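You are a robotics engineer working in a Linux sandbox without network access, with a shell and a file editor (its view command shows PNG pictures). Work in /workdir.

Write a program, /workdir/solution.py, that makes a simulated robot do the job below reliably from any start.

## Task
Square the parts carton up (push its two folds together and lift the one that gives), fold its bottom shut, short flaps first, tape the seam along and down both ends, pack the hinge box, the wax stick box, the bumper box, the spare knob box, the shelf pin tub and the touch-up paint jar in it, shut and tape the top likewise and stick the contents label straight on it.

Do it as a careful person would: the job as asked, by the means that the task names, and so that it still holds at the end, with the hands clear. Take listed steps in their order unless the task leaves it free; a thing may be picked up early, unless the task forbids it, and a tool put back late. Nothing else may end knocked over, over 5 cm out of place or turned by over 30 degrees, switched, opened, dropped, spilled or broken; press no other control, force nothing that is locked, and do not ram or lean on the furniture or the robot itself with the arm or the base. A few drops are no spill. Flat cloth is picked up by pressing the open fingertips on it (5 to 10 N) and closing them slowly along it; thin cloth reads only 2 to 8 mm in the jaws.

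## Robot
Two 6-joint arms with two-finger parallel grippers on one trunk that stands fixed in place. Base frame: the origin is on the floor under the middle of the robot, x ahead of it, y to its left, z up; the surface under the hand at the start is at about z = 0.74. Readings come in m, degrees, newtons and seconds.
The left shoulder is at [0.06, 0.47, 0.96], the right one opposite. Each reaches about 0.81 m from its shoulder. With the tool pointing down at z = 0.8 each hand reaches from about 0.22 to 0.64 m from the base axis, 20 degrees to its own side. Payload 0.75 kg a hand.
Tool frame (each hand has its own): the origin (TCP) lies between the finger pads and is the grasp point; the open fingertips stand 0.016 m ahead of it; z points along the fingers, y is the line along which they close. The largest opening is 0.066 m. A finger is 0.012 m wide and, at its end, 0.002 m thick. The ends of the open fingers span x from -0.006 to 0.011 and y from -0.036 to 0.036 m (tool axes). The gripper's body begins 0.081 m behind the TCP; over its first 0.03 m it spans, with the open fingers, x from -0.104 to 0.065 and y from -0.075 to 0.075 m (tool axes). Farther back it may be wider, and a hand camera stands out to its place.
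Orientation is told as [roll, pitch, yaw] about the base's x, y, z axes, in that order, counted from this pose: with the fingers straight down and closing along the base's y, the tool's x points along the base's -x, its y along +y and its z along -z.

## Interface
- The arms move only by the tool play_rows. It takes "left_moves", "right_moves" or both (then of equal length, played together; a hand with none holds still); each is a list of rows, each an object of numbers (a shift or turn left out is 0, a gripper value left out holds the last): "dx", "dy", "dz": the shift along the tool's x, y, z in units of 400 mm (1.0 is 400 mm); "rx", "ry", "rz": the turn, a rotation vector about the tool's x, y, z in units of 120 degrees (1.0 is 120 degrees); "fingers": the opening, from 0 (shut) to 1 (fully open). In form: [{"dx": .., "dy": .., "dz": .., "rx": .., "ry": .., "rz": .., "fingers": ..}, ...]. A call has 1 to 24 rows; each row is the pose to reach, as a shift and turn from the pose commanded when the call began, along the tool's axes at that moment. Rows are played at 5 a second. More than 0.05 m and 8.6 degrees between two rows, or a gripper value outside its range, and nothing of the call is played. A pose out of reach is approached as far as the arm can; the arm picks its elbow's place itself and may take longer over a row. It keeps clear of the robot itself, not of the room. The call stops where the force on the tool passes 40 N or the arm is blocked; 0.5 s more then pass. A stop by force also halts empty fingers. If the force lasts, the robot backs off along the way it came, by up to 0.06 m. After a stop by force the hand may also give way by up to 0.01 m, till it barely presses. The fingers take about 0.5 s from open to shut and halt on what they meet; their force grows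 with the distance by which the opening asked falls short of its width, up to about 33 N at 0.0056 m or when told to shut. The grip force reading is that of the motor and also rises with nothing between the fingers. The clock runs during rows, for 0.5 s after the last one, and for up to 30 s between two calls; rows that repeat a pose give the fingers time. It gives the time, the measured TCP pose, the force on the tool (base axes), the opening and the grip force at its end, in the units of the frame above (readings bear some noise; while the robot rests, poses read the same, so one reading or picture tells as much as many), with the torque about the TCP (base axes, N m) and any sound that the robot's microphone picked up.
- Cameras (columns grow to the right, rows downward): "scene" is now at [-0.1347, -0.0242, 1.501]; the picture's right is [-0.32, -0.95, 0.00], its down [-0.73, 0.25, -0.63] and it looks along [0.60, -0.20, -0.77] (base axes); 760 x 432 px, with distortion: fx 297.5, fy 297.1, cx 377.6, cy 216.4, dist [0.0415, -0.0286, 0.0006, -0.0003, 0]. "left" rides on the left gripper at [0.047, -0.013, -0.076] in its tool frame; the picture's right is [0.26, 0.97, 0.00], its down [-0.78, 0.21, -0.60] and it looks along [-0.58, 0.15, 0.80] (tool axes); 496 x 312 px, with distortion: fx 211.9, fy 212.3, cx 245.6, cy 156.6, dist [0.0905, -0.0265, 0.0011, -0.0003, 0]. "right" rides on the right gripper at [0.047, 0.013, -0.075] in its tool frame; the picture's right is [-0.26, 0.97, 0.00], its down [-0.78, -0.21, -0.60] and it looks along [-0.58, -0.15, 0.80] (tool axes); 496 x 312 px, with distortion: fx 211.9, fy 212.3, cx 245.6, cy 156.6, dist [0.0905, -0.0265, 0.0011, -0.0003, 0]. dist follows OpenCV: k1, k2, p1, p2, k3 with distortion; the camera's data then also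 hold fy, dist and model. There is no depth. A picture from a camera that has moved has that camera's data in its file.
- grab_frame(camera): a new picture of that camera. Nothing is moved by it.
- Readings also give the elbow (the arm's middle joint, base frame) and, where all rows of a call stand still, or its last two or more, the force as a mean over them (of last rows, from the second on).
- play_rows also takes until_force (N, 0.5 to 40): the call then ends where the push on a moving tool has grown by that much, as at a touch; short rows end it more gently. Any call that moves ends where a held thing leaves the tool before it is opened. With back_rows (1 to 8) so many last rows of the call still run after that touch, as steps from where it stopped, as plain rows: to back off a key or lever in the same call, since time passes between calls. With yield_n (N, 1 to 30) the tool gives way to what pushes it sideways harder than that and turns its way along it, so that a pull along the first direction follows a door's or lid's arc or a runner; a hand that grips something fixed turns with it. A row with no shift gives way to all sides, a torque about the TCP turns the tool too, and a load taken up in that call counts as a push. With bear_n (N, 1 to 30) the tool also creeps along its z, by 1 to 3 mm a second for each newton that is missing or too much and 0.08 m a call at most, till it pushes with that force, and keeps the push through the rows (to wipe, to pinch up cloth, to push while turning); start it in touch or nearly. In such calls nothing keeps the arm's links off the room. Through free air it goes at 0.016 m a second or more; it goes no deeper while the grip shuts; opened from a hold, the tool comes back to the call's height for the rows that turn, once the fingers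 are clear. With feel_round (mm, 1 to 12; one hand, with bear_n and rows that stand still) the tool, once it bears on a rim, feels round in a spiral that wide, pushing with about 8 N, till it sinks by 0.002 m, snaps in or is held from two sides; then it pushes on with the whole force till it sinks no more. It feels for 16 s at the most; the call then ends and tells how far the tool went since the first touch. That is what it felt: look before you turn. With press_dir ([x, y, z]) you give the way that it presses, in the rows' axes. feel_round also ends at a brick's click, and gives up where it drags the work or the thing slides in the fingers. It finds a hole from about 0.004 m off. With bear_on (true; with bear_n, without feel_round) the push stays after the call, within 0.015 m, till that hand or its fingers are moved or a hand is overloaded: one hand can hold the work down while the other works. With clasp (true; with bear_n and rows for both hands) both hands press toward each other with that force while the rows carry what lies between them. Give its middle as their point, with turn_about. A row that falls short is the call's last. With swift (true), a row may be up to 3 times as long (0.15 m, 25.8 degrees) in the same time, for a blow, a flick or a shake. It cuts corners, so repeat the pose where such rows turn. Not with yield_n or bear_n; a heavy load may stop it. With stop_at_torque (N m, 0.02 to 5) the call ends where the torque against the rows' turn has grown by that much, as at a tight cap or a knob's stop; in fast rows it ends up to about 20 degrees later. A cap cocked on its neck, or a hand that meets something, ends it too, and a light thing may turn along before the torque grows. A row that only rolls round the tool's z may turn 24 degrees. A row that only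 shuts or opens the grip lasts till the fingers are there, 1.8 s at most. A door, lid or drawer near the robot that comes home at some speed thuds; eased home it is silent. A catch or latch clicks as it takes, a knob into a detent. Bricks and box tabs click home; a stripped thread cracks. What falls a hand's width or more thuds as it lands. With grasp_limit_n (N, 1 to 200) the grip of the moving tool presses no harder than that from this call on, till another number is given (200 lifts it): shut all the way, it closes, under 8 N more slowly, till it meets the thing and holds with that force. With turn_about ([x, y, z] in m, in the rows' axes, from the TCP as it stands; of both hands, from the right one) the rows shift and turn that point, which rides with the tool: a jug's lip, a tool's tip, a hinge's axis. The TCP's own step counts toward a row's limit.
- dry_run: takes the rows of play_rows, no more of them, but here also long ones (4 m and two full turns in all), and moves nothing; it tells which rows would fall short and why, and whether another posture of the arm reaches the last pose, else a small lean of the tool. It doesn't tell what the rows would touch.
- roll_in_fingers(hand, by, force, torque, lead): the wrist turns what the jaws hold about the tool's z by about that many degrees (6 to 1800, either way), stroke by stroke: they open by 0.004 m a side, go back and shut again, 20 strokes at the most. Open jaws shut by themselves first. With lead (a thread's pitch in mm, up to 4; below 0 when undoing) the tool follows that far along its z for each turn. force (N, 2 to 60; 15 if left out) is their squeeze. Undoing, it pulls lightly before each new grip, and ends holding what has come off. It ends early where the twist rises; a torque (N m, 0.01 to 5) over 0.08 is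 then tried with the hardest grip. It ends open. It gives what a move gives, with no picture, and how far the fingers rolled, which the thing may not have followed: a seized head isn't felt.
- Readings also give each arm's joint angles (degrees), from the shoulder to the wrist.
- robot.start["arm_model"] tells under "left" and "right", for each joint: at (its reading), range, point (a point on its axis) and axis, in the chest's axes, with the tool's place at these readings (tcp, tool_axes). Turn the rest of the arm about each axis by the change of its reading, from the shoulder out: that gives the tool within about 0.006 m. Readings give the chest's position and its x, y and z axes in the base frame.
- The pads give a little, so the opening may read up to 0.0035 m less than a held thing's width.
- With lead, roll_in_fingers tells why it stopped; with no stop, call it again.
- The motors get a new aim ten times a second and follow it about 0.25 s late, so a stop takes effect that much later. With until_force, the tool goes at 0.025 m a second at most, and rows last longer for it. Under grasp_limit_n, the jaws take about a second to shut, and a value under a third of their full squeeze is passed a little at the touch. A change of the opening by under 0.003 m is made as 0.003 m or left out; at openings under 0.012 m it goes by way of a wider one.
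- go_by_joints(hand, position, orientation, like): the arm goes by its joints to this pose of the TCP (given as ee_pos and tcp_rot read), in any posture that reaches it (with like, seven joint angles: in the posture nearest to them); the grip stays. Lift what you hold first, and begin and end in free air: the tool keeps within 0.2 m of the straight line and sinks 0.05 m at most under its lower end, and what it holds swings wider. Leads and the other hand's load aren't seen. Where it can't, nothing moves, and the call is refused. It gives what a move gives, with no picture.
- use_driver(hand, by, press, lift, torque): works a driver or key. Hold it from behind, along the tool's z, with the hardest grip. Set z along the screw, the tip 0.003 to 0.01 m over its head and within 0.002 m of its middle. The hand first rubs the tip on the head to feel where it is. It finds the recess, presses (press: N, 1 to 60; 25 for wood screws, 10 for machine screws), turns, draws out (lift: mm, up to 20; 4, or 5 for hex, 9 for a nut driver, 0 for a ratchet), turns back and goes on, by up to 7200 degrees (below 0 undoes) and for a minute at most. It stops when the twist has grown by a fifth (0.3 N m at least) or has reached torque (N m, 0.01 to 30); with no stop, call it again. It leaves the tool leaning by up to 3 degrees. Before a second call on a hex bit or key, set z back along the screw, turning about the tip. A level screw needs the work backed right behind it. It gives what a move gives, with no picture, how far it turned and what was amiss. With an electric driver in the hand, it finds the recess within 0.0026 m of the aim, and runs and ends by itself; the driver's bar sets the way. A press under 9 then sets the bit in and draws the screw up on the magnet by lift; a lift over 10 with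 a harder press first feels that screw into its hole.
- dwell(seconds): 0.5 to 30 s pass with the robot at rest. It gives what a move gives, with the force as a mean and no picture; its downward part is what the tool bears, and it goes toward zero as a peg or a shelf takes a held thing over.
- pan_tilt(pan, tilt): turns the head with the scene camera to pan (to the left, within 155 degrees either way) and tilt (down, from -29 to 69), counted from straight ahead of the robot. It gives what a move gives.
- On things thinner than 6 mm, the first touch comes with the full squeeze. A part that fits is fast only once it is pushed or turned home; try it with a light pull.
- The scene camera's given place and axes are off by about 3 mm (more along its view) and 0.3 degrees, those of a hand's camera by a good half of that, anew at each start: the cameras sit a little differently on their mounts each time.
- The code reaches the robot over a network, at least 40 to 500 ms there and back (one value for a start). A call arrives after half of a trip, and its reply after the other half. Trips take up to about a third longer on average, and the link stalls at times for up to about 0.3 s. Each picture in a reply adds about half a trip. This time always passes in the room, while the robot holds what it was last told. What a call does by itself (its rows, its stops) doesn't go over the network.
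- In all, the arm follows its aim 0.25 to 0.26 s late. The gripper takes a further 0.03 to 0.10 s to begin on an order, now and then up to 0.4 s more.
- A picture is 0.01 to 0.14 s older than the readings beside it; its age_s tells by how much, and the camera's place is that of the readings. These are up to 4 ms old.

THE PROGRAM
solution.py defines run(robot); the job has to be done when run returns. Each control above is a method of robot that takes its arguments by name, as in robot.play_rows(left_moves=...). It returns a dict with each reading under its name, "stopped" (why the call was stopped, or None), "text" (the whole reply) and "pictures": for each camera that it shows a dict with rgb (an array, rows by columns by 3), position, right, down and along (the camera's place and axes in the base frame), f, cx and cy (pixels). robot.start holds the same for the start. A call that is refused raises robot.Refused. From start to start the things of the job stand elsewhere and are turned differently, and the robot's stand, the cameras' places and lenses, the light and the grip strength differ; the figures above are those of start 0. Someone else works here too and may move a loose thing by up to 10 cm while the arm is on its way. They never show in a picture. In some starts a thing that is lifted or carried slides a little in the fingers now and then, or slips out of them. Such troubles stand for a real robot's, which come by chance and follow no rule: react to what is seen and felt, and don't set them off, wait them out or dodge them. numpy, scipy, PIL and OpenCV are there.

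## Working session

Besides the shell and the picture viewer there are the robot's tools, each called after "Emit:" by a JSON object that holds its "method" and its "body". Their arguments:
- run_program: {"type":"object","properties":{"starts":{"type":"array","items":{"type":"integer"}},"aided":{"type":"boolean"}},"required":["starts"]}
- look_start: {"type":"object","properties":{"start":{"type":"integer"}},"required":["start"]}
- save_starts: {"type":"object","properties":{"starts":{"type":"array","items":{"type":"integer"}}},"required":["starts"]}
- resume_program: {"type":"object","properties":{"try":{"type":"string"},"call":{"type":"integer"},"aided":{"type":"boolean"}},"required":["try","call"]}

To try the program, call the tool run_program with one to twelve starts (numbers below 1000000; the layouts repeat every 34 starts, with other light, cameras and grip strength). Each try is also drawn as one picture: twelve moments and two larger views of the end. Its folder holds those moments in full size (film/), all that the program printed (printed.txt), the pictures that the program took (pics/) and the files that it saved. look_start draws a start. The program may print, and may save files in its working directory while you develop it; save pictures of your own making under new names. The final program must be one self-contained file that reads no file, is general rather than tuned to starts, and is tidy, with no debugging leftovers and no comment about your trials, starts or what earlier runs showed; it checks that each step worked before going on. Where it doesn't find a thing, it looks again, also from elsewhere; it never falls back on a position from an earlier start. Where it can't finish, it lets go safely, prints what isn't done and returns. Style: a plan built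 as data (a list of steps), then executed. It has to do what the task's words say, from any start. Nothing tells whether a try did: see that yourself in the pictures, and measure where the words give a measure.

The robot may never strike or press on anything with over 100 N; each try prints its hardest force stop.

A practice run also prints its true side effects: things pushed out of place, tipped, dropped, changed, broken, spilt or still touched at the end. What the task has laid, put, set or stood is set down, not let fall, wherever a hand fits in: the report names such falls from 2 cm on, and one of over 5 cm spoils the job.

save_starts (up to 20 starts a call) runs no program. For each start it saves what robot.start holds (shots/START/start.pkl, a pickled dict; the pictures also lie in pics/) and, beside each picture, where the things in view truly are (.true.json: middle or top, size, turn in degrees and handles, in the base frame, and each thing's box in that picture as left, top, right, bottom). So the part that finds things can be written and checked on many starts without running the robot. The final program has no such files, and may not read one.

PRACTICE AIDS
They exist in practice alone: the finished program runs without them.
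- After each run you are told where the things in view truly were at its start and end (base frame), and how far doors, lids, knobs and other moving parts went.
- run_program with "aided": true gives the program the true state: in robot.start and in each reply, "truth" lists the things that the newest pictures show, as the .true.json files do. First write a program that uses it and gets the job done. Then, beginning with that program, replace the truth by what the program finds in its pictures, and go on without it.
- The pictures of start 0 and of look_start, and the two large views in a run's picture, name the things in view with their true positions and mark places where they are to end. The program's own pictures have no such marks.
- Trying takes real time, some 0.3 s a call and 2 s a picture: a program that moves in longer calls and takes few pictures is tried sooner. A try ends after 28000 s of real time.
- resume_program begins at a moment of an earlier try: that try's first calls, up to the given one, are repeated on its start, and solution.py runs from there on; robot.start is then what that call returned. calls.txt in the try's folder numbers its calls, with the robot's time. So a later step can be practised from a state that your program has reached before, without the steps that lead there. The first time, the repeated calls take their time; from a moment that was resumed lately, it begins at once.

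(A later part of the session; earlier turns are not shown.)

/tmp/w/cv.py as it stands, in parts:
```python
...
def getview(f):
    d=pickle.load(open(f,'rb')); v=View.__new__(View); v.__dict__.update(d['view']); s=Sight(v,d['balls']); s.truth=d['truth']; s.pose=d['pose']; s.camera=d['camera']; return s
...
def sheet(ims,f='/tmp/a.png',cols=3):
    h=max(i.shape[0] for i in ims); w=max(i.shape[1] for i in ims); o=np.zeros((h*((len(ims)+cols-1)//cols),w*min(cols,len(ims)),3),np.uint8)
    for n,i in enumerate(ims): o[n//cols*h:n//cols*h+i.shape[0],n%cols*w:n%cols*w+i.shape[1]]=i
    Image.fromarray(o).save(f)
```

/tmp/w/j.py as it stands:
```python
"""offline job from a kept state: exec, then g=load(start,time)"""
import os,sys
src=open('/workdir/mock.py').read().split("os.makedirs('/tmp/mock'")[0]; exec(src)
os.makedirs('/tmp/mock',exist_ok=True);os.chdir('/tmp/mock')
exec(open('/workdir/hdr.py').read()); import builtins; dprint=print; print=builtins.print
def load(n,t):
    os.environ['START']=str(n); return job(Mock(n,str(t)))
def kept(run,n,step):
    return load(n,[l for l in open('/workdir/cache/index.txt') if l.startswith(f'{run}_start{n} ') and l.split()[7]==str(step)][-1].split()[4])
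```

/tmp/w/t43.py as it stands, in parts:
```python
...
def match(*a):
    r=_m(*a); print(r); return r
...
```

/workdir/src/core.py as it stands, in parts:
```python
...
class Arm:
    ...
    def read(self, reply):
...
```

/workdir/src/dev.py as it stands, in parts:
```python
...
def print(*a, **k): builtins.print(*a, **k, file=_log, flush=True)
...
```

```bash
cd /workdir && ls runs | tail -30; sed -n 185,215p runs/088_start51/log.txt | cut -c1-220; echo ......; grep -n -B14 -A6 "does not run along" runs/088_start53/log.txt | cut -c1-220
```

```text
085_start4
085_start5
085_start7
085_start8
085_start9
086_start0
087_start1
087_start11
087_start12
087_start14
087_start15
087_start17
087_start3
087_start4
087_start5
087_start7
087_start8
087_start9
088_start34
088_start35
088_start36
088_start37
088_start38
088_start39
088_start40
088_start41
088_start43
088_start45
088_start51
088_start53
402 r(-149,24,-9) lean 69 e[1. 2. 7.] F[-0. -1. -4.] o0.0216
405 r(-134,24,-18) lean 70 e[ -0.   0. -11.] F[-6.  1. -9.] o0.0216
406 r(-134,20,-62) lean 69 e[ 0. -1.  3.] F[-5.  0. -2.] o0.0216
407 r(-147,22,-71) lean 59 e[  1.   1. -10.] F[-10.   6.  -9.] o0.0216
408 r(-154,20,-40) lean 41 e[ 0.  1. -9.] F[-9.  6. -6.] o0.0216
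409 r(-158,20,-13) lean 30 e[-0.  1. -8.] F[-6.  2. -6.] o0.0216
410 r(-163,21,23) lean 19 e[-1.  1. -7.] F[-4.  3. -4.] o0.0216
411 r(-160,21,62) lean 10 e[-1.  2. -8.] F[-2.  4. -6.] o0.0216
  tilt 10
  gun grip [0.052  0.     0.0083] [ 0.  -6.6 -0. ] 0.55
   true   [0.0515 0.     0.0055] [-0.  -5.9 -0. ]
  tilt 12
#420  r p[ 0.441 -0.685  0.791] e[-1.  1. -2.] dq[ 0.1  0.3 -0.  -0.1 -0.4  0.1] F[-3.  1. -4.] o0.0216
#427 see carton at [ 0.382 -0.13 ] -63.5 sh 0 fl [90. 90.] [0.92]
  tape [-0.0, -0.0, 0.0, 0.0, -0.0, -0.0, 0.0]
Trouble: the tape does not run along the whole seam and down both ends
#437 see hinge box [1. 2.] 3 [0.87 0.94]
#437 see wax stick box [-1. -3.] -2 [0.51 0.76]
#437 see bumper box [ 1. -0.] 2 [0.6  0.68]
#437 see spare knob box [-0. -1.] 8 [0.77 0.88]
#437 see shelf pin tub [2. 0.] 0 [0.81 0.93]
#437 see touch-up paint jar [-2. -4.] 0 [0.91 0.83]
  fallen 0.96 [(0, -7, 0.97), (0, -7, 0.97), (0, -7, 0.97), (0, 174, 0.62), (0, 174, 0.62), (0, 174, 0.62)]
#440 see tape gun [ 2. -2.] -0 [0.96 0.98]
#443 see carton at [ 0.382 -0.131] -63.3 sh 0 fl [90. 90.] [0.93]
#444 see carton at [ 0.382 -0.13 ] -63.5 sh 0 fl [90. 90.] [0.87]
#445 see carton at [ 0.382 -0.13 ] -63.6 sh 0 fl [90. 90.] [0.9]
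  fallen 0.94 [(0, -7, 0.97), (0, -7, 0.97), (0, -7, 0.97), (0, 174, 0.62), (0, 174, 0.62), (0, 174, 0.62)]
#448 see tape gun [ 2. -2.] -0 [0.94 0.98]
#449 see tape gun [ 2. -2.] -0 [0.86 0.98]
  tilt 10
......
184-346 r(-153,13,-75) lean 57 e[-1.  2. -9.] F[-5.  3. -8.] o0.0223
185-347 r(-161,14,-42) lean 40 e[-2.  1. -8.] F[-2.  2. -7.] o0.0223
186-348 r(-167,13,-14) lean 28 e[-3.  1. -7.] F[-4.  3. -6.] o0.0223
187-349 r(-170,13,22) lean 18 e[-2.  2. -8.] F[ 2.  1. -8.] o0.0223
188-350 r(-169,16,64) lean 8 e[-3.  3. -6.] F[-2.  1. -6.] o0.0221
189-  tilt 10
190-   !! call 355 gap 130 margin 2
191-  gun grip [0.051  0.     0.0047] [ 0.  -1.1 -0. ] 0.68
192-   true   [0.0507 0.     0.003 ] [-0.  -3.6  0. ]
193-  tilt 10
194-   !! call 358 gap 125 margin 3
195-#361  r p[ 0.482 -0.558  0.783] e[-2. -0. -2.] dq[-0.1  0.1  0.3  0.   0.1  0.2] F[-2. -0. -3.] o0.0218
196-#368 see carton at [ 0.381 -0.127] -62.1 sh 2 fl [90. 90.] err [ 57.  52. -82.] -56.7 sh 2.2 true 90 [0.91]
197-  tape [-0.0, -0.0, -0.0, -0.0, -0.0, 0.0, 0.0]
198:Trouble: the tape does not run along the whole seam and down both ends
199-#378 see hinge box [4. 3.] 3 [0.93 0.93]
200-#378 see wax stick box [2. 2.] 1 [0.58 0.75]
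201-#378 see bumper box [4. 4.] 1 [0.66 0.73]
202-#378 see spare knob box [-0.  2.] -87 [0.52 0.88]
203-#378 see shelf pin tub [1. 1.] 0 [0.79 0.97]
204-#378 see touch-up paint jar [-1. -2.] 0 [0.61 0.91]
```

```bash
cd /workdir && sed -n 160,186p runs/088_start51/log.txt | cut -c1-200; echo ....; sed -n 215,262p runs/088_start51/log.txt | cut -c1-200;  echo ......; sed -n 158,186p runs/088_start53/log.txt | cut -c1-200; cat /tmp/w/cv.py; ls runs/088_start51/views | sed -n 1,200p | tr '\n' ' '
```

```text
#367  r p[ 0.452 -0.607  0.882] e[ 0. -1. -3.] dq[-0.1  0.4 -0.1 -0.1  0.3 -0.4] F[-2.  0. -7.] o0.0216
   true   [0.0524 0.     0.0024] [ 0. -2. -0.]
#371 see carton at [ 0.38  -0.126] -64.7 sh 2 fl [88. 51.] err [ 0. -2.  1.] -0.4 sh 1.4 true 88 49 47 [0.87]
#373 see carton at [ 0.38  -0.126] -64.6 sh 2 fl [88. 51.] err [-0. -2.  1.] -0.1 sh 1.4 true 88 88 49 47 [0.86]
#375 press l p[ 0.346 -0.054  0.946] e[0. 0. 2.] dq[ 0.  -0.2 -0.1  0.   0.2  0.2] F[ 3. -4. 18.] o0.0651
#375  C[0.301, -0.16, 0.877] y-65 t90 lb=90 fb=90 bb=90 rb=90 lw=89 
#376 see carton at [ 0.38  -0.126] -64.4 sh 3 fl [90. 90.] err [ 0. -1.  0.] 0.2 sh 2.0 true 90 90 90 90 [0.99]
  gun grip [0.054  0.     0.0074] [ 0. -2. -0.] 0.69
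   true   [0.0528 0.     0.0062] [-0.  -6.2 -0. ]
381 r(173,21,-25) lean -66 e[ 2.  0. -3.] F[ 4.  3. -8.] o0.0216
382 r(161,21,-55) lean -65 e[-0.  0. -2.] F[ 1.  3. -6.] o0.0216
383 r(141,20,-65) lean -65 e[-0. -0. -2.] F[-1. -1. -6.] o0.0216
385 r(133,18,-65) lean -65 e[-1. -1. -1.] F[ 6. -3. -3.] o0.0216
386 r(133,19,-17) lean -64 e[-2. -1. -4.] F[ 5. -1. -5.] o0.0216
387 r(148,21,17) lean -39 e[ 1.  1. -0.] F[-2. -1. -5.] o0.0216
388 r(110,24,26) lean 1 e[-1.  2.  1.] F[-1. -0. -5.] o0.0216
390 r(110,21,13) lean -0 e[1. 0. 1.] F[1. 5. 1.] o0.0216
391 r(35,19,13) lean 6 e[ 2. -0.  1.] F[2. 1. 2.] o0.0216
#396 press l p[ 0.409 -0.026  0.936] e[-2.  2. -3.] dq[ 0.  -0.2  0.7  0.  -0.   0.2] F[ 6. -2. 14.] o0.0
#396  C[0.299, -0.159, 0.876] y-64 t90 lb=90 bb=90 fb=88 rb=90 lw=89 
  gun grip [0.0537 0.     0.0037] [ 0.  -5.6  0. ] 0.69
   true   [0.0527 0.     0.0065] [ 0.  -5.5 -0. ]
399 r(-105,23,13) lean 10 e[3. 1. 1.] F[-0. -0. -0.] o0.0216
400 r(-115,24,28) lean 25 e[ 1. -0.  3.] F[ 0. -0. -6.] o0.0216
401 r(-149,25,21) lean 55 e[2. 1. 8.] F[ 8. -4. -6.] o0.0216
402 r(-149,24,-9) lean 69 e[1. 2. 7.] F[-0. -1. -4.] o0.0216
405 r(-134,24,-18) lean 70 e[ -0.   0. -11.] F[-6.  1. -9.] o0.0216
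....
  tilt 10
#454 see tape gun [ 1. -1.] -1 [0.83 0.97]
  tilt 10
#456 see tape gun [-1. -1.] 0 [0.75]
  tilt 10
#460 gun r p[ 0.445 -0.698  0.773] e[ 2. -0.  1.] dq[ 0.1 -0.  -0.3 -0.1  0.  -0.1] F[ 3. -1. -1.] o0.0467
  gun 0.0232 32.8
#462  r p[ 0.443 -0.69   0.782] e[ 0.  0. -3.] dq[ 0.1  0.4 -0.  -0.3  0.3  0.6] F[ 1. -1. -4.] o0.0219
   true   [0.0565 0.     0.0045] [-0.  -1.2 -0. ]
#464  r p[ 0.454 -0.608  0.825] e[ 1. -0. -0.] dq[-0.1 -0.1 -0.1  0.1  0.3 -0.6] F[ 6. -0. -4.] o0.0216
   true   [0.0561 0.     0.0047] [-0.  -2.1 -0. ]
#465  r p[ 0.454 -0.607  0.882] e[ 1.  1. -3.] dq[ 0.1  0.7 -0.4  0.2 -0.1 -0.1] F[-1. -1. -7.] o0.0216
   true   [0.056  0.     0.0045] [ 0.  -1.7 -0. ]
#469 see carton at [ 0.382 -0.13 ] -63.4 sh 0 fl [90. 90.] err [-0. -2.  1.] 0.4 sh 1.8 true 89 53 53 [0.9]
#471 see carton at [ 0.382 -0.13 ] -63.5 sh 0 fl [90. 90.] err [-0. -2.  1.] 0.3 sh 1.7 true 89 89 53 53 [0.9]
#473 press l p[ 0.344 -0.056  0.946] e[-2.  2.  2.] dq[ 0.  -0.6  0.6 -0.2 -0.   0.7] F[ 2. -1. 16.] o0.0653
#473  C[0.304, -0.168, 0.877] y-64 t90 lb=90 bb=90 fb=90 rb=90 lw=91 
#474 see carton at [ 0.381 -0.13 ] -63.4 sh 0 fl [90. 90.] err [ 0. -1.  0.] 0.5 sh 1.5 true 90 90 90 90 [1.]
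  gun grip [0.0588 0.     0.0049] [-0.  -1.5  0. ] 0.69
   true   [0.0579 0.     0.0062] [ 0.  -2.5 -0. ]
479 r(170,9,-22) lean -66 e[ 1.  0. -0.] F[-1. -0. -4.] o0.0216
480 r(159,8,-52) lean -66 e[ 0.  0. -1.] F[-0. -2. -4.] o0.0216
481 r(141,9,-64) lean -66 e[ 0.  1. -2.] F[ 1.  1. -7.] o0.0216
482 r(132,7,-65) lean -65 e[-0.  0. -2.] F[ 8.  1. -6.] o0.0216
   >> 483 ['heard: rip']
483 r(132,4,-20) lean -64 e[-2.  0. -4.] F[ 5.  3. -5.] o0.0216
   >> 484 ['heard: rip']
484 r(146,9,16) lean -39 e[ 0.  3. -1.] F[ 0.  2. -6.] o0.0216
485 r(110,11,26) lean 1 e[-1.  2.  3.] F[-1.  1. -5.] o0.0216
   >> 489 ['heard: rip']
489 r(110,6,12) lean 0 e[-0. -1.  2.] F[1. 1. 1.] o0.0216
   >> 490 ['heard: rip, rip']
490 r(35,6,12) lean 6 e[ 2. -0.  1.] F[-1.  3.  2.] o0.0216
#496 press l p[ 0.409 -0.026  0.936] e[-0.  2. -3.] dq[ 0.2  0.1  0.5 -0.1  0.3  0.2] F[ 6. -1. 12.] o0.0
#496  C[0.304, -0.168, 0.876] y-64 t90 lb=90 bb=90 fb=90 rb=90 lw=91 
  gun grip [0.0582 0.     0.0037] [ 0.  -0.7 -0. ] 0.72
   true   [0.0577 0.     0.0065] [-0.  -0.7  0. ]
   >> 499 ['heard: rip, rip, rip']
499 r(-102,5,12) lean 11 e[ 1. -1.  0.] F[3. 1. 2.] o0.0216
500 r(-114,4,27) lean 25 e[-0. -2.  2.] F[ 3. -2. -6.] o0.0216
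501 r(-147,7,21) lean 56 e[ 2. -1.  6.] F[ 8. -2. -6.] o0.0216
502 r(-148,7,-6) lean 70 e[-1. -1.  8.] F[ 6. -3. -5.] o0.0216
   >> 505 ['heard: rip']
505 r(-138,5,-21) lean 69 e[ -2.  -1. -11.] F[-2.  1. -7.] o0.0216
   >> 506 ['heard: rip']
506 r(-138,8,-70) lean 68 e[-1. -1. -3.] F[-3. -2. -3.] o0.0219
507 r(-146,7,-71) lean 60 e[  1.   1. -11.] F[-2.  1. -7.] o0.0219
508 r(-155,6,-41) lean 42 e[ -2.   1. -11.] F[-7.  3. -8.] o0.0219
......
#311  C[0.304, -0.168, 0.876] y-63 t90 lb=90 bb=90 fb=90 rb=90 lw=90 
#312 see carton at [ 0.382 -0.127] -62.3 sh 2 fl [90. 90.] err [1. 1. 1.] 0.3 sh 2.1 true 90 90 90 90 [0.91]
  gun grip [0.0506 0.     0.0067] [ 0.  -3.7 -0. ] 0.59
   true   [0.0516 0.     0.0042] [-0.  -4.8 -0. ]
317 r(167,11,-29) lean -66 e[-4. -1. -9.] F[-0.  2. -6.] o0.0218
318 r(158,12,-54) lean -66 e[-3. -1. -5.] F[ 1.  0. -7.] o0.0218
319 r(138,12,-65) lean -66 e[-3. -0. -7.] F[ 2.  1. -9.] o0.0218
323 r(136,13,-62) lean -66 e[ 1. -0. -1.] F[ 6.  1. -7.] o0.0218
324 r(136,13,-15) lean -64 e[-0. -2. -1.] F[ 4. -1. -7.] o0.0218
325 r(149,18,19) lean -39 e[1. 2. 1.] F[ 0.  2. -7.] o0.0218
326 r(110,18,29) lean 1 e[-0. -0.  3.] F[-1. -1. -5.] o0.0218
   >> 329 ['heard: rip']
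329 r(108,12,14) lean -0 e[ 0. -1. -0.] F[2. 5. 3.] o0.0218
   >> 330 ['heard: rip, rip']
330 r(32,11,12) lean 5 e[ 1. -1. -1.] F[ 2.  0. -0.] o0.0218
#335 press l p[ 0.407 -0.025  0.936] e[-2.  3. -3.] dq[ 0.  -0.3  1.   0.3 -0.3 -0.3] F[-2.  2. 10.] o0.0
#335  C[0.303, -0.168, 0.876] y-62 t90 lb=90 bb=90 fb=90 rb=90 lw=90 
  gun grip [0.0518 0.     0.0062] [ 0.  -1.7 -0. ] 0.59
   true   [0.0518 0.     0.0054] [-0. -4. -0.]
   >> 338 ['heard: rip, snap']
338 r(-107,13,13) lean 10 e[ 0. -0.  0.] F[-1.  1.  1.] o0.0218
339 r(-118,14,29) lean 24 e[ 0. -1.  4.] F[ 0. -0. -4.] o0.0218
340 r(-152,14,19) lean 55 e[ 1. -2.  7.] F[ 8. -4. -5.] o0.0218
341 r(-151,14,-10) lean 69 e[ 0. -1.  7.] F[ 7. -4. -4.] o0.0218
344 r(-136,13,-21) lean 68 e[  1.   1. -10.] F[-1. -0. -7.] o0.0221
345 r(-136,12,-71) lean 67 e[ 2.  1. -1.] F[ 0. -2. -2.] o0.0221
346 r(-153,13,-75) lean 57 e[-1.  2. -9.] F[-5.  3. -8.] o0.0223
347 r(-161,14,-42) lean 40 e[-2.  1. -8.] F[-2.  2. -7.] o0.0223
348 r(-167,13,-14) lean 28 e[-3.  1. -7.] F[-4.  3. -6.] o0.0223
exec(open('/tmp/w/j.py').read())
from PIL import Image
def draw(im,v,P,edges,c=(255,0,255),k=1):
    for a,b in edges:
        px=v.project(np.linspace(P[a],P[b],8))
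        if (px>-500).all(): cv2.polylines(im,[(((px+.5)*k-.5)*16).astype(np.int32)],False,c,1,cv2.LINE_AA,4)
class G: pass
def getview(f):
    d=pickle.load(open(f,'rb')); v=View.__new__(View); v.__dict__.update(d['view']); s=Sight(v,d['balls']); s.truth=d['truth']; s.pose=d['pose']; s.camera=d['camera']; return s
def truecarton(v):
    g=G(); g.fresh=T=v.truth; c,u,a,m,th=box_truth(g,False)
    stance=LYING if abs(a[2])<.5 else ON_FLAPS if c[2]>.84 else UPRIGHT; end='top' if stance==UPRIGHT else 'bottom'
    fl=[np.mean([T[n]['now'] for n in (f'{s} {end} flap' for s in ss) if n in T] or [84]) for ss in (('left','right'),('front','back'))]
    K=Carton(c,azimuth(u),stance,fl); return Carton(c,azimuth(u),stance,fl,(90-th)*np.sign(np.cross(K.up,u)@m))
def crop(v,P,k=4,pad=15):
    px=v.project(P); lo=np.maximum(px.min(0)-pad,0).astype(int); hi=(px.max(0)+pad).astype(int)
    return cv2.resize(v.rgb,None,fx=k,fy=k,interpolation=cv2.INTER_CUBIC),(slice(lo[1]*k,hi[1]*k),slice(lo[0]*k,hi[0]*k))
def dots(im,v,K,k,c):
    w,at,n=edge_points(v,K.points(),K.edges(),K.blocks())
    for p in at: cv2.circle(im,tuple((((p+.5)*k-.5)*16).astype(int).tolist()),16,c,-1,cv2.LINE_AA,4)
def sheet(ims,f='/tmp/a.png',cols=3):
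    h=max(i.shape[0] for i in ims); w=max(i.shape[1] for i in ims); o=np.zeros((h*((len(ims)+cols-1)//cols),w*min(cols,len(ims)),3),np.uint8)
    for n,i in enumerate(ims): o[n//cols*h:n//cols*h+i.shape[0],n%cols*w:n%cols*w+i.shape[1]]=i
    Image.fromarray(o).save(f)
0004s.pkl 0007s.pkl 0010s.pkl 0013l.pkl 0016l.pkl 0019l.pkl 0022l.pkl 0026l.pkl 0029l.pkl 0032l.pkl 0037r.pkl 0040r.pkl 0043r.pkl 0046r.pkl 0050r.pkl 0053r.pkl 0056r.pkl 0061s.pkl 0064s.pkl 0067s.pkl 0070s.pkl 0073s.pkl 0077l.pkl 0095s.pkl 0099l.pkl 0110s.pkl 0115l.pkl 0128s.pkl 0132s.pkl 0135s.pkl 0140r.pkl 0156l.pkl 0169s.pkl 0175l.pkl 0196s.pkl 0202s.pkl 0205s.pkl 0209r.pkl 0229l.pkl 0241s.pkl 0244s.pkl 0245s.pkl 0247s.pkl 0251s.pkl 0252s.pkl 0254s.pkl 0257s.pkl 0258s.pkl 0260s.pkl 0263s.pkl 0264s.pkl 0269s.pkl 0281s.pkl 0284s.pkl 0285s.pkl 0293s.pkl 0303s.pkl 0305s.pkl 0306s.pkl 0307s.pkl 0316s.pkl 0327s.pkl 0328s.pkl 0334s.pkl 0343s.pkl 0344s.pkl 0345s.pkl 0352s.pkl 0356s.pkl 0359r.pkl 0365r.pkl 0371s.pkl 0373s.pkl 0376s.pkl 0377r.pkl 0380s.pkl 0397r.pkl 0398s.pkl 0415r.pkl 0416s.pkl 0427s.pkl 0432r.pkl 0437s.pkl 0440s.pkl 0443s.pkl 0444s.pkl 0445s.pkl 0448s.pkl 0449s.pkl 0454s.pkl 0456r.pkl 0463r.pkl 0469s.pkl 0471s.pkl 0474s.pkl 0475r.pkl 0478s.pkl 0497r.pkl 0498s.pkl 0515r.pkl 0516s.pkl 0526s.pkl 0531r.pkl 0534l.pkl 0539s.pkl 0542s.pkl 0543s.pkl 0552s.pkl 0565s.pkl 0566s.pkl 0572l.pkl 0577s.pkl 0580s.pkl 0591l.pkl 0592s.pkl 0599l.pkl 0605s.pkl 0611s.pkl 0624l.pkl 0625s.pkl 0629l.pkl 0635s.pkl 0638s.pkl 0651l.pkl 0652s.pkl 0657l.pkl 0662s.pkl 0665s.pkl 0678l.pkl 0679s.pkl 0684l.pkl 0690s.pkl 0693s.pkl 0709l.pkl 0710s.pkl 0715l.pkl 0721s.pkl 0724s.pkl 0740l.pkl 0741s.pkl 0742s.pkl 0750s.pkl 0759s.pkl 0760s.pkl 0769s.pkl 0780s.pkl 0781s.pkl 0789s.pkl 0800s.pkl 0801s.pkl 0802s.pkl 0805s.pkl 0816s.pkl 0817s.pkl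 0825s.pkl 0838s.pkl 0839s.pkl 0840s.pkl 0843s.pkl 0852s.pkl 0853s.pkl 0862s.pkl 0874s.pkl 0875s.pkl 0876s.pkl 0879s.pkl 0892s.pkl 0893s.pkl 0902s.pkl 0915s.pkl 0916s.pkl 0917s.pkl 
```

```bash
cd /workdir && cat > /tmp/w/t52.py <<'E'
import glob,re
rows=[]
for f in sorted(glob.glob('/workdir/runs/08[4-9]_*/log.txt')+glob.glob('/workdir/runs/09*/log.txt')):
    L=open(f).read().split('\n'); i=0
    heard={}
    for l in L:
        m=re.match(r"\s+>> (\d+) \['heard: (.*)'\]",l)
        if m: heard[int(m[1])]=m[2]
    pts=[]; step=None
    for n,l in enumerate(L):
        m=re.match(r'== (\d+) (.*) t=',l)
        if m: step=m[2]
        m=re.match(r'(\d+) r\((-?\d+),(-?\d+),(-?\d+)\) lean (-?\d+) e\[(.*?)\] F\[(.*?)\]',l)
        if m: pts.append((int(m[1]),int(m[2]),int(m[3]),int(m[4]),int(m[5]),[float(x) for x in m[7].split()],step,n))
    for k,p in enumerate(pts):
        if p[1]>150 and p[4]<-50 and p[3]>-35 and k+9<len(pts) and pts[k+3][4]<-50:
            q=pts[k:k+21]
            g=[L[j] for j in range(p[7]-3,p[7]) if 'gun grip' in L[j] or 'true  ' in L[j]]
            piv=[re.findall(r'\[([^\]]*)\]',x)[1].split()[1] for x in g]
            print(f.split('/')[-2],p[6][9:12],'piv',piv,'wall',q[3][1:4],q[4][1:4],'F',q[3][5][0],q[4][5][0],'|',' '.join((heard.get(x[0],'.').replace('rip','r').replace(', ','').replace('snap','S')) for x in q[3:]), '| ac',q[8][2],q[9][2])
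E
python3 /tmp/w/t52.py
```

```text
084_start18 bot piv ['2.1', '-1.9'] wall (136, 3, -57) (136, 2, -17) F 5.0 4.0 | . r . . r rr rrr . . . r r . . . . S . | ac 5 11
084_start18 top piv ['2.4', '-1.5'] wall (136, 4, -47) (135, 3, -17) F 5.0 4.0 | r r . . r rr rrr . . . r r . . . . S | ac 6 11
084_start2 bot piv ['1.8', '-1.5'] wall (135, 4, -60) (135, 1, -17) F 3.0 2.0 | . r . . r rr rrr . . . r r . . . S . . | ac 0 3
084_start2 top piv ['1.', '-1.6'] wall (136, 2, -44) (135, -2, -14) F 4.0 6.0 | r r . . r rr rrr . . . r r . . . . S | ac -3 8
084_start2 top piv ['1.', '-1.6'] wall (135, -2, -14) (147, 3, 18) F 6.0 -1.0 | r . . r rr rrr . . . r r . . . . S | ac 8 8
084_start3 bot piv ['4.8', '0.3'] wall (136, 10, -59) (135, 11, -16) F 4.0 4.0 | . r r . r rr rrr . . . r . . . . . S | ac 11 9
084_start6 bot piv ['1.2', '-1.6'] wall (133, 5, -56) (132, 2, -14) F 5.0 2.0 | . r . . r rr rrr . . . r r . . . . S . | ac 3 6
084_start6 top piv ['1.2', '-1.1'] wall (134, 4, -43) (134, 0, -15) F 5.0 5.0 | r r . . r rr rrr . . . r r . . . . S | ac -1 3
085_start10 bot piv ['1.2', '-0.7'] wall (135, 4, -64) (134, 2, -16) F 7.0 3.0 | . r . . r rr rrr . . . r r . . . . S . | ac 4 5
085_start10 top piv ['0.4', '-0.3'] wall (136, 0, -48) (137, -3, -24) F 6.0 5.0 | r r . . r rr rrr . . . r r . . . . S | ac 2 5
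085_start13 bot piv ['-0.7', '-1.3'] wall (133, 6, -66) (131, 4, -18) F 4.0 6.0 | . r . . r r rrr . . . r r . . . . S . | ac 7 6
085_start13 top piv ['2.2', '-0.1'] wall (134, 1, -47) (135, -4, -20) F 9.0 3.0 | r r r . r rr rrr . . . r r . . . . S | ac 3 1
085_start16 bot piv ['-0.3', '-2.7'] wall (134, 7, -63) (134, 5, -18) F 8.0 2.0 | . r . . r rr rrr . . . r r . . . . S . | ac 6 7
085_start16 top piv ['-0.9', '-3.'] wall (135, 8, -46) (134, 3, -18) F 8.0 5.0 | r r r . r rr rrr . . . r r . . . . S | ac 7 6
085_start16 top piv ['-0.9', '-3.'] wall (134, 3, -18) (147, 7, 14) F 5.0 -2.0 | r r . r rr rrr . . . r r . . . . S | ac 6 4
085_start4 bot piv ['0.5', '-1.7'] wall (134, 5, -64) (134, 4, -18) F 8.0 5.0 | . r r . r rr rrr . . . r r . . . . S | ac 1 4
087_start1 bot piv ['-2.2', '-4.1'] wall (136, 11, -61) (135, 6, -16) F 9.0 6.0 | . r r . r rr rrr . . . r r . . . . S | ac 4 5
087_start11 bot piv ['4.', '1.7'] wall (134, -5, -66) (133, -5, -16) F 3.0 4.0 | . r r . r rr rr . . . r r . . . . S . | ac 1 -4
087_start11 top piv ['2.3', '-1.1'] wall (134, 0, -47) (134, -2, -18) F 4.0 5.0 | r r r . r rr rrr . . . r r . . . . S | ac 2 1
087_start11 top piv ['2.3', '-1.1'] wall (134, -2, -18) (146, 2, 13) F 5.0 -1.0 | r r . r rr rrr . . . r r . . . . S | ac 1 2
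087_start12 bot piv ['-2.', '-2.1'] wall (135, 8, -63) (135, 4, -22) F 7.0 5.0 | . r r . r rr rrr . . . r r . . . . S . | ac 4 4
087_start12 top piv ['1.', '-1.8'] wall (136, 4, -48) (136, 1, -22) F 7.0 5.0 | r r r . r rr rrr . . . r r . . . . S | ac 1 3
087_start12 top piv ['1.', '-1.8'] wall (136, 1, -22) (149, 2, 15) F 5.0 -1.0 | r r . r rr rrr . . . r r . . . . S | ac 3 4
087_start14 bot piv ['0.4', '0.1'] wall (135, 0, -60) (135, 1, -27) F 8.0 4.0 | . r . . r rr rrr . . . . Sr . . . . S . | ac 1 1
087_start14 bot piv ['0.4', '-0.8'] wall (135, -2, -65) (136, -1, -19) F 7.0 9.0 | . r r . r rr rrr . . . . r . . . . S . | ac 0 0
087_start14 top piv ['0.4', '0.6'] wall (136, -1, -53) (137, 0, -33) F 8.0 4.0 | rSr Sr . . r rr rrr . . . r . . . . . S | ac -1 -2
087_start15 bot piv ['-1.', '-1.6'] wall (133, 4, -64) (133, 5, -19) F 3.0 5.0 | . r r . r rr rr . . . r r . . . . S . | ac 3 1
087_start15 top piv ['0.5', '-2.3'] wall (132, 4, -45) (132, 3, -17) F 5.0 5.0 | r r r . r rr rrr . . . r r . . . . S | ac 5 3
087_start3 bot piv ['2.2', '-0.'] wall (134, 0, -67) (134, 1, -24) F 8.0 6.0 | . r r . r rr rrr . . . r r . . . . S . | ac 2 2
087_start3 top piv ['1.8', '-0.2'] wall (134, 3, -48) (134, 0, -25) F 8.0 5.0 | r r . . r rr rrr . . . r rSr . . . . S | ac 2 4
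087_start4 bot piv ['1.8', '-1.1'] wall (134, 2, -62) (134, 1, -15) F 7.0 3.0 | . r . . r rr rrr . . . r r . . . . S . | ac 2 2
087_start4 top piv ['1.7', '-1.6'] wall (135, 1, -48) (135, -2, -22) F 6.0 4.0 | r r r . r rr rrr . . . r r . . . . S | ac 1 3
087_start5 bot piv ['-0.1', '-2.'] wall (132, 6, -62) (131, 5, -13) F 2.0 4.0 | . r . . r rr rr r . . r r . . . . S . | ac 6 3
087_start5 top piv ['-0.1', '-2.7'] wall (134, 5, -47) (134, 2, -21) F 8.0 4.0 | r r . . r rr rrr . . . r r . . . . S | ac 3 1
087_start7 bot piv ['2.3', '-1.'] wall (134, 3, -62) (134, 1, -16) F 9.0 3.0 | . r . . r rr rrr . . . r r . . . . S . | ac 2 2
087_start7 top piv ['2.', '-1.'] wall (135, 1, -48) (134, 1, -20) F 7.0 4.0 | r r . . r rr rrr . . . r r . . . . S | ac 0 0
087_start7 top piv ['2.', '-1.'] wall (134, 1, -20) (148, 1, 15) F 4.0 -1.0 | r . . r rr rrr . . . r r . . . . S | ac 0 -1
087_start8 bot piv ['3.1', '2.'] wall (133, 6, -65) (133, 2, -19) F 6.0 4.0 | . r r . r rr rr r . . r r . . . . S . | ac 4 4
087_start8 top piv ['4.5', '2.6'] wall (135, -6, -49) (134, -8, -23) F 8.0 5.0 | r r r . r rr rrr . . . r r . . . . S | ac -6 -6
088_start34 bot piv ['1.2', '-0.6'] wall (132, 3, -63) (132, 0, -19) F 8.0 8.0 | . r r . r rr rrr . . . r r . . . . S . | ac 0 0
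088_start34 top piv ['3.', '-0.2'] wall (133, 0, -50) (134, -2, -23) F 7.0 7.0 | r r r . r rr rrr . . . r r . . . . S | ac 2 1
088_start35 bot piv ['1.', '-0.7'] wall (132, 0, -62) (131, 0, -15) F 5.0 5.0 | . r r . r rr rrr . . . r r . . . . S . | ac 1 3
088_start35 top piv ['0.6', '-0.6'] wall (134, 2, -47) (133, 1, -21) F 8.0 9.0 | r r r . r rr rrr . . . r rSr . . . . S | ac 0 -1
088_start35 top piv ['0.6', '-0.6'] wall (133, 1, -21) (146, 2, 12) F 9.0 -2.0 | r r . r rr rrr . . . r rSr . . . . S | ac -1 -5
088_start36 bot piv ['2.6', '0.5'] wall (134, 0, -68) (133, -1, -22) F 6.0 4.0 | . r r . r rr rrr . . . r r . . . . S . | ac 1 1
088_start36 top piv ['2.5', '0.'] wall (134, -2, -50) (133, -5, -22) F 4.0 5.0 | rSr Sr . . r rr rrr . . . r r . . . . S | ac -1 0
088_start36 top piv ['2.5', '0.'] wall (133, -5, -22) (144, -3, 8) F 5.0 -2.0 | Sr . . r rr rrr . . . r r . . . . S | ac 0 0
088_start38 bot piv ['1.1', '-1.5'] wall (136, 4, -64) (135, 1, -22) F 6.0 4.0 | . r . . r rr rrr . . . r r . . . . S . | ac 4 2
088_start38 top piv ['0.', '-1.5'] wall (136, 3, -47) (137, 3, -19) F 6.0 5.0 | r r . . r rr rrr . . . r . . . . . . | ac 5 1
088_start38 top piv ['0.', '-1.5'] wall (137, 3, -19) (149, 5, 17) F 5.0 1.0 | r . . r rr rrr . . . r . . . . . . | ac 1 1
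088_start40 bot piv ['-1.6', '-2.7'] wall (136, 8, -64) (135, 3, -19) F 9.0 4.0 | . r r . r rr rrr . . . r r . . . . S . | ac 3 0
088_start40 top piv ['-1.2', '-3.2'] wall (138, 3, -47) (137, 2, -20) F 7.0 4.0 | r r r . r rr rrr . . . r rSr . . . . S | ac 3 2
088_start41 bot piv ['1.5', '-1.4'] wall (133, 7, -64) (132, 4, -15) F 8.0 4.0 | . r . . r rr rrr . . . r r . . . . S | ac 6 6
088_start43 bot piv ['0.8', '-1.5'] wall (135, 3, -63) (135, 2, -16) F 6.0 6.0 | . r r . r rr rrr . . . r r . . . . S | ac 2 0
088_start45 bot piv ['-0.5', '-3.'] wall (135, 9, -64) (135, 7, -16) F 6.0 4.0 | . r r . r rr rrr . . . r r . . . . S . | ac 8 9
088_start45 top piv ['-2.1', '-4.6'] wall (136, 13, -48) (135, 10, -19) F 5.0 6.0 | r r r . r rr rrr . . . r r . . . . S | ac 10 11
088_start51 bot piv ['-2.', '-6.2'] wall (133, 18, -65) (133, 19, -17) F 6.0 5.0 | . . . . . . . . . . . . . . . . . . | ac 19 23
088_start51 bot piv ['-1.5', '-2.5'] wall (132, 7, -65) (132, 4, -20) F 8.0 5.0 | . r r . r rr rrr . . . r r . . . . S | ac 6 5
088_start53 bot piv ['-3.7', '-4.8'] wall (136, 13, -62) (136, 13, -15) F 6.0 4.0 | . . . . r rr rS . . . . . . . . . . . | ac 11 13
088_start53 bot piv ['0.4', '-2.4'] wall (136, 8, -61) (135, 5, -16) F 6.0 8.0 | . r . . r rr rrr . . . r r . . . . S . | ac 3 4
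088_start53 top piv ['-0.8', '-2.4'] wall (136, 4, -47) (135, 4, -22) F 7.0 5.0 | r r r . r rr rrr . . . r . r . . . S | ac 4 2
088_start53 top piv ['-0.8', '-2.4'] wall (135, 4, -22) (150, 5, 13) F 5.0 -0.0 | r r . r rr rrr . . . r . r . . . S | ac 2 2
```

```bash
cd /workdir; grep -n -B8 -A32 "rip, snap, rip" runs/088_start36/log.txt | cut -c1-170 | head -70
```

```text
376-#752 press l p[ 0.37  -0.066  0.862] e[-2.  1.  4.] dq[-0.  -0.6  0.2 -0.6  0.5  0.7] F[-3.  4. 21.] o0.0655
377-#752  C[0.484, -0.099, 0.792] y-64 t90 lb=90 lt=90 bt=90 ft=90 lw=90 
378-#753 see carton at [ 0.406 -0.138] -64.5 sh 0 fl [90. 90.] err [-0. -1. -0.] -0.2 sh 0.1 true 90 90 90 [0.98]
379-  gun grip [0.0542 0.     0.0045] [0.  2.5 0. ] 0.67
380-   true   [0.0538 0.     0.0046] [0. 0. 0.]
381-758 r(165,-3,-5) lean -60 e[-3. -1. -3.] F[-2. -1. -3.] o0.0217
382-759 r(156,-3,-34) lean -60 e[-3. -0. -1.] F[ 2.  2. -7.] o0.0217
383-760 r(136,-1,-44) lean -60 e[-2. -0. -2.] F[ 2.  1. -5.] o0.0217
384:   >> 762 ['heard: rip, snap, rip']
385-762 r(134,-2,-50) lean -59 e[ 0. -2. -4.] F[ 4. -2. -4.] o0.0217
386-   >> 763 ['heard: snap, rip']
387-763 r(133,-5,-22) lean -57 e[-2. -3. -5.] F[ 5.  0. -7.] o0.022
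388-764 r(144,-3,8) lean -39 e[-2.  0. -8.] F[-2. -1. -9.] o0.0217
389-765 r(109,1,22) lean 0 e[-1.  1. -2.] F[-0.  1. -4.] o0.0217
390-   >> 767 ['heard: rip']
391-767 r(109,-2,13) lean 0 e[ 1. -1.  2.] F[1. 1. 3.] o0.0217
392-   >> 768 ['heard: rip, rip']
393-768 r(34,-1,13) lean 6 e[1. 0. 2.] F[1. 3. 1.] o0.0217
394-#773 press l p[ 0.435 -0.036  0.852] e[-1.  2. -1.] dq[ 0.1 -0.2  0.6 -0.1  0.   0.3] F[-4.  5. 14.] o0.0
395-#773  C[0.485, -0.099, 0.792] y-64 t90 lb=90 fb=90 lt=90 ft=90 bt=90 lw=90 
396-  gun grip [0.053  0.     0.0034] [0.  3.5 0. ] 0.69
397-   true   [0.0536 0.     0.004 ] [-0.   0.3  0. ]
398-   >> 776 ['heard: rip, rip, rip']
399-776 r(-102,0,13) lean 11 e[ 2.  0. -0.] F[-4.  4.  1.] o0.0217
400-777 r(-116,-0,30) lean 24 e[ 1. -1.  3.] F[-1.  0. -3.] o0.0217
401-778 r(-150,0,23) lean 56 e[ 0. -0.  7.] F[-4.  2. -4.] o0.0217
402-779 r(-151,-0,-8) lean 66 e[-1. -0.  6.] F[-8.  4. -4.] o0.0217
403-   >> 782 ['heard: rip']
404-782 r(-137,0,-20) lean 65 e[  0.  -0. -10.] F[ 0. -2. -6.] o0.0217
405-   >> 783 ['heard: rip']
406-783 r(-137,0,-47) lean 65 e[1. 0. 2.] F[-4. -1. -4.] o0.0217
407-   !! call 784 gap 11 margin 21
408-784 r(-147,-1,-54) lean 57 e[  2.  -0. -13.] F[-1. -0. -9.] o0.0217
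409-785 r(-158,1,-41) lean 41 e[ -1.   1. -11.] F[-0.  1. -7.] o0.0217
410-786 r(-162,0,-14) lean 28 e[-0.  0. -9.] F[ 1. -0. -6.] o0.0217
411-787 r(-163,2,22) lean 19 e[-1.  1. -9.] F[-5.  3. -8.] o0.0217
412-   >> 788 ['heard: snap']
413-788 r(-163,1,62) lean 10 e[-3.  2. -9.] F[-3.  2. -8.] o0.0217
414-  tilt 10
415-  gun grip [0.0536 0.     0.0059] [ 0.   0.7 -0. ] 0.54
416-   true   [0.0517 0.     0.0029] [ 0.  -0.5  0. ]
```

```bash
cd /workdir && cat > /tmp/w/t53.py <<'E'
exec(open('/tmp/w/cv.py').read())
import glob,re
ims=[]
for run in ('088_start36','087_start14','088_start34','088_start35','088_start40','087_start3'):
    L=open(f'/workdir/runs/{run}/log.txt').read().split('\n')
    i=[n for n,l in enumerate(L) if l.startswith('  tape [')][-2]
    n0=int(re.match(r'#(\d+)',L[i-1])[1])
    fs=[f for f in sorted(glob.glob(f'/workdir/runs/{run}/views/*[lr].pkl')) if int(f[-9:-5])>n0][:2]
    for f in fs:
        v=getview(f); im=cv2.resize(v.rgb[40:290,110:400],None,fx=1.5,fy=1.5,interpolation=cv2.INTER_CUBIC); cv2.putText(im,run+f[-9:-4],(5,15),0,.5,(255,0,255),1); ims.append(im)
sheet(ims,cols=4)
E
python3 /tmp/w/t53.py
```

```text
(no output)
```

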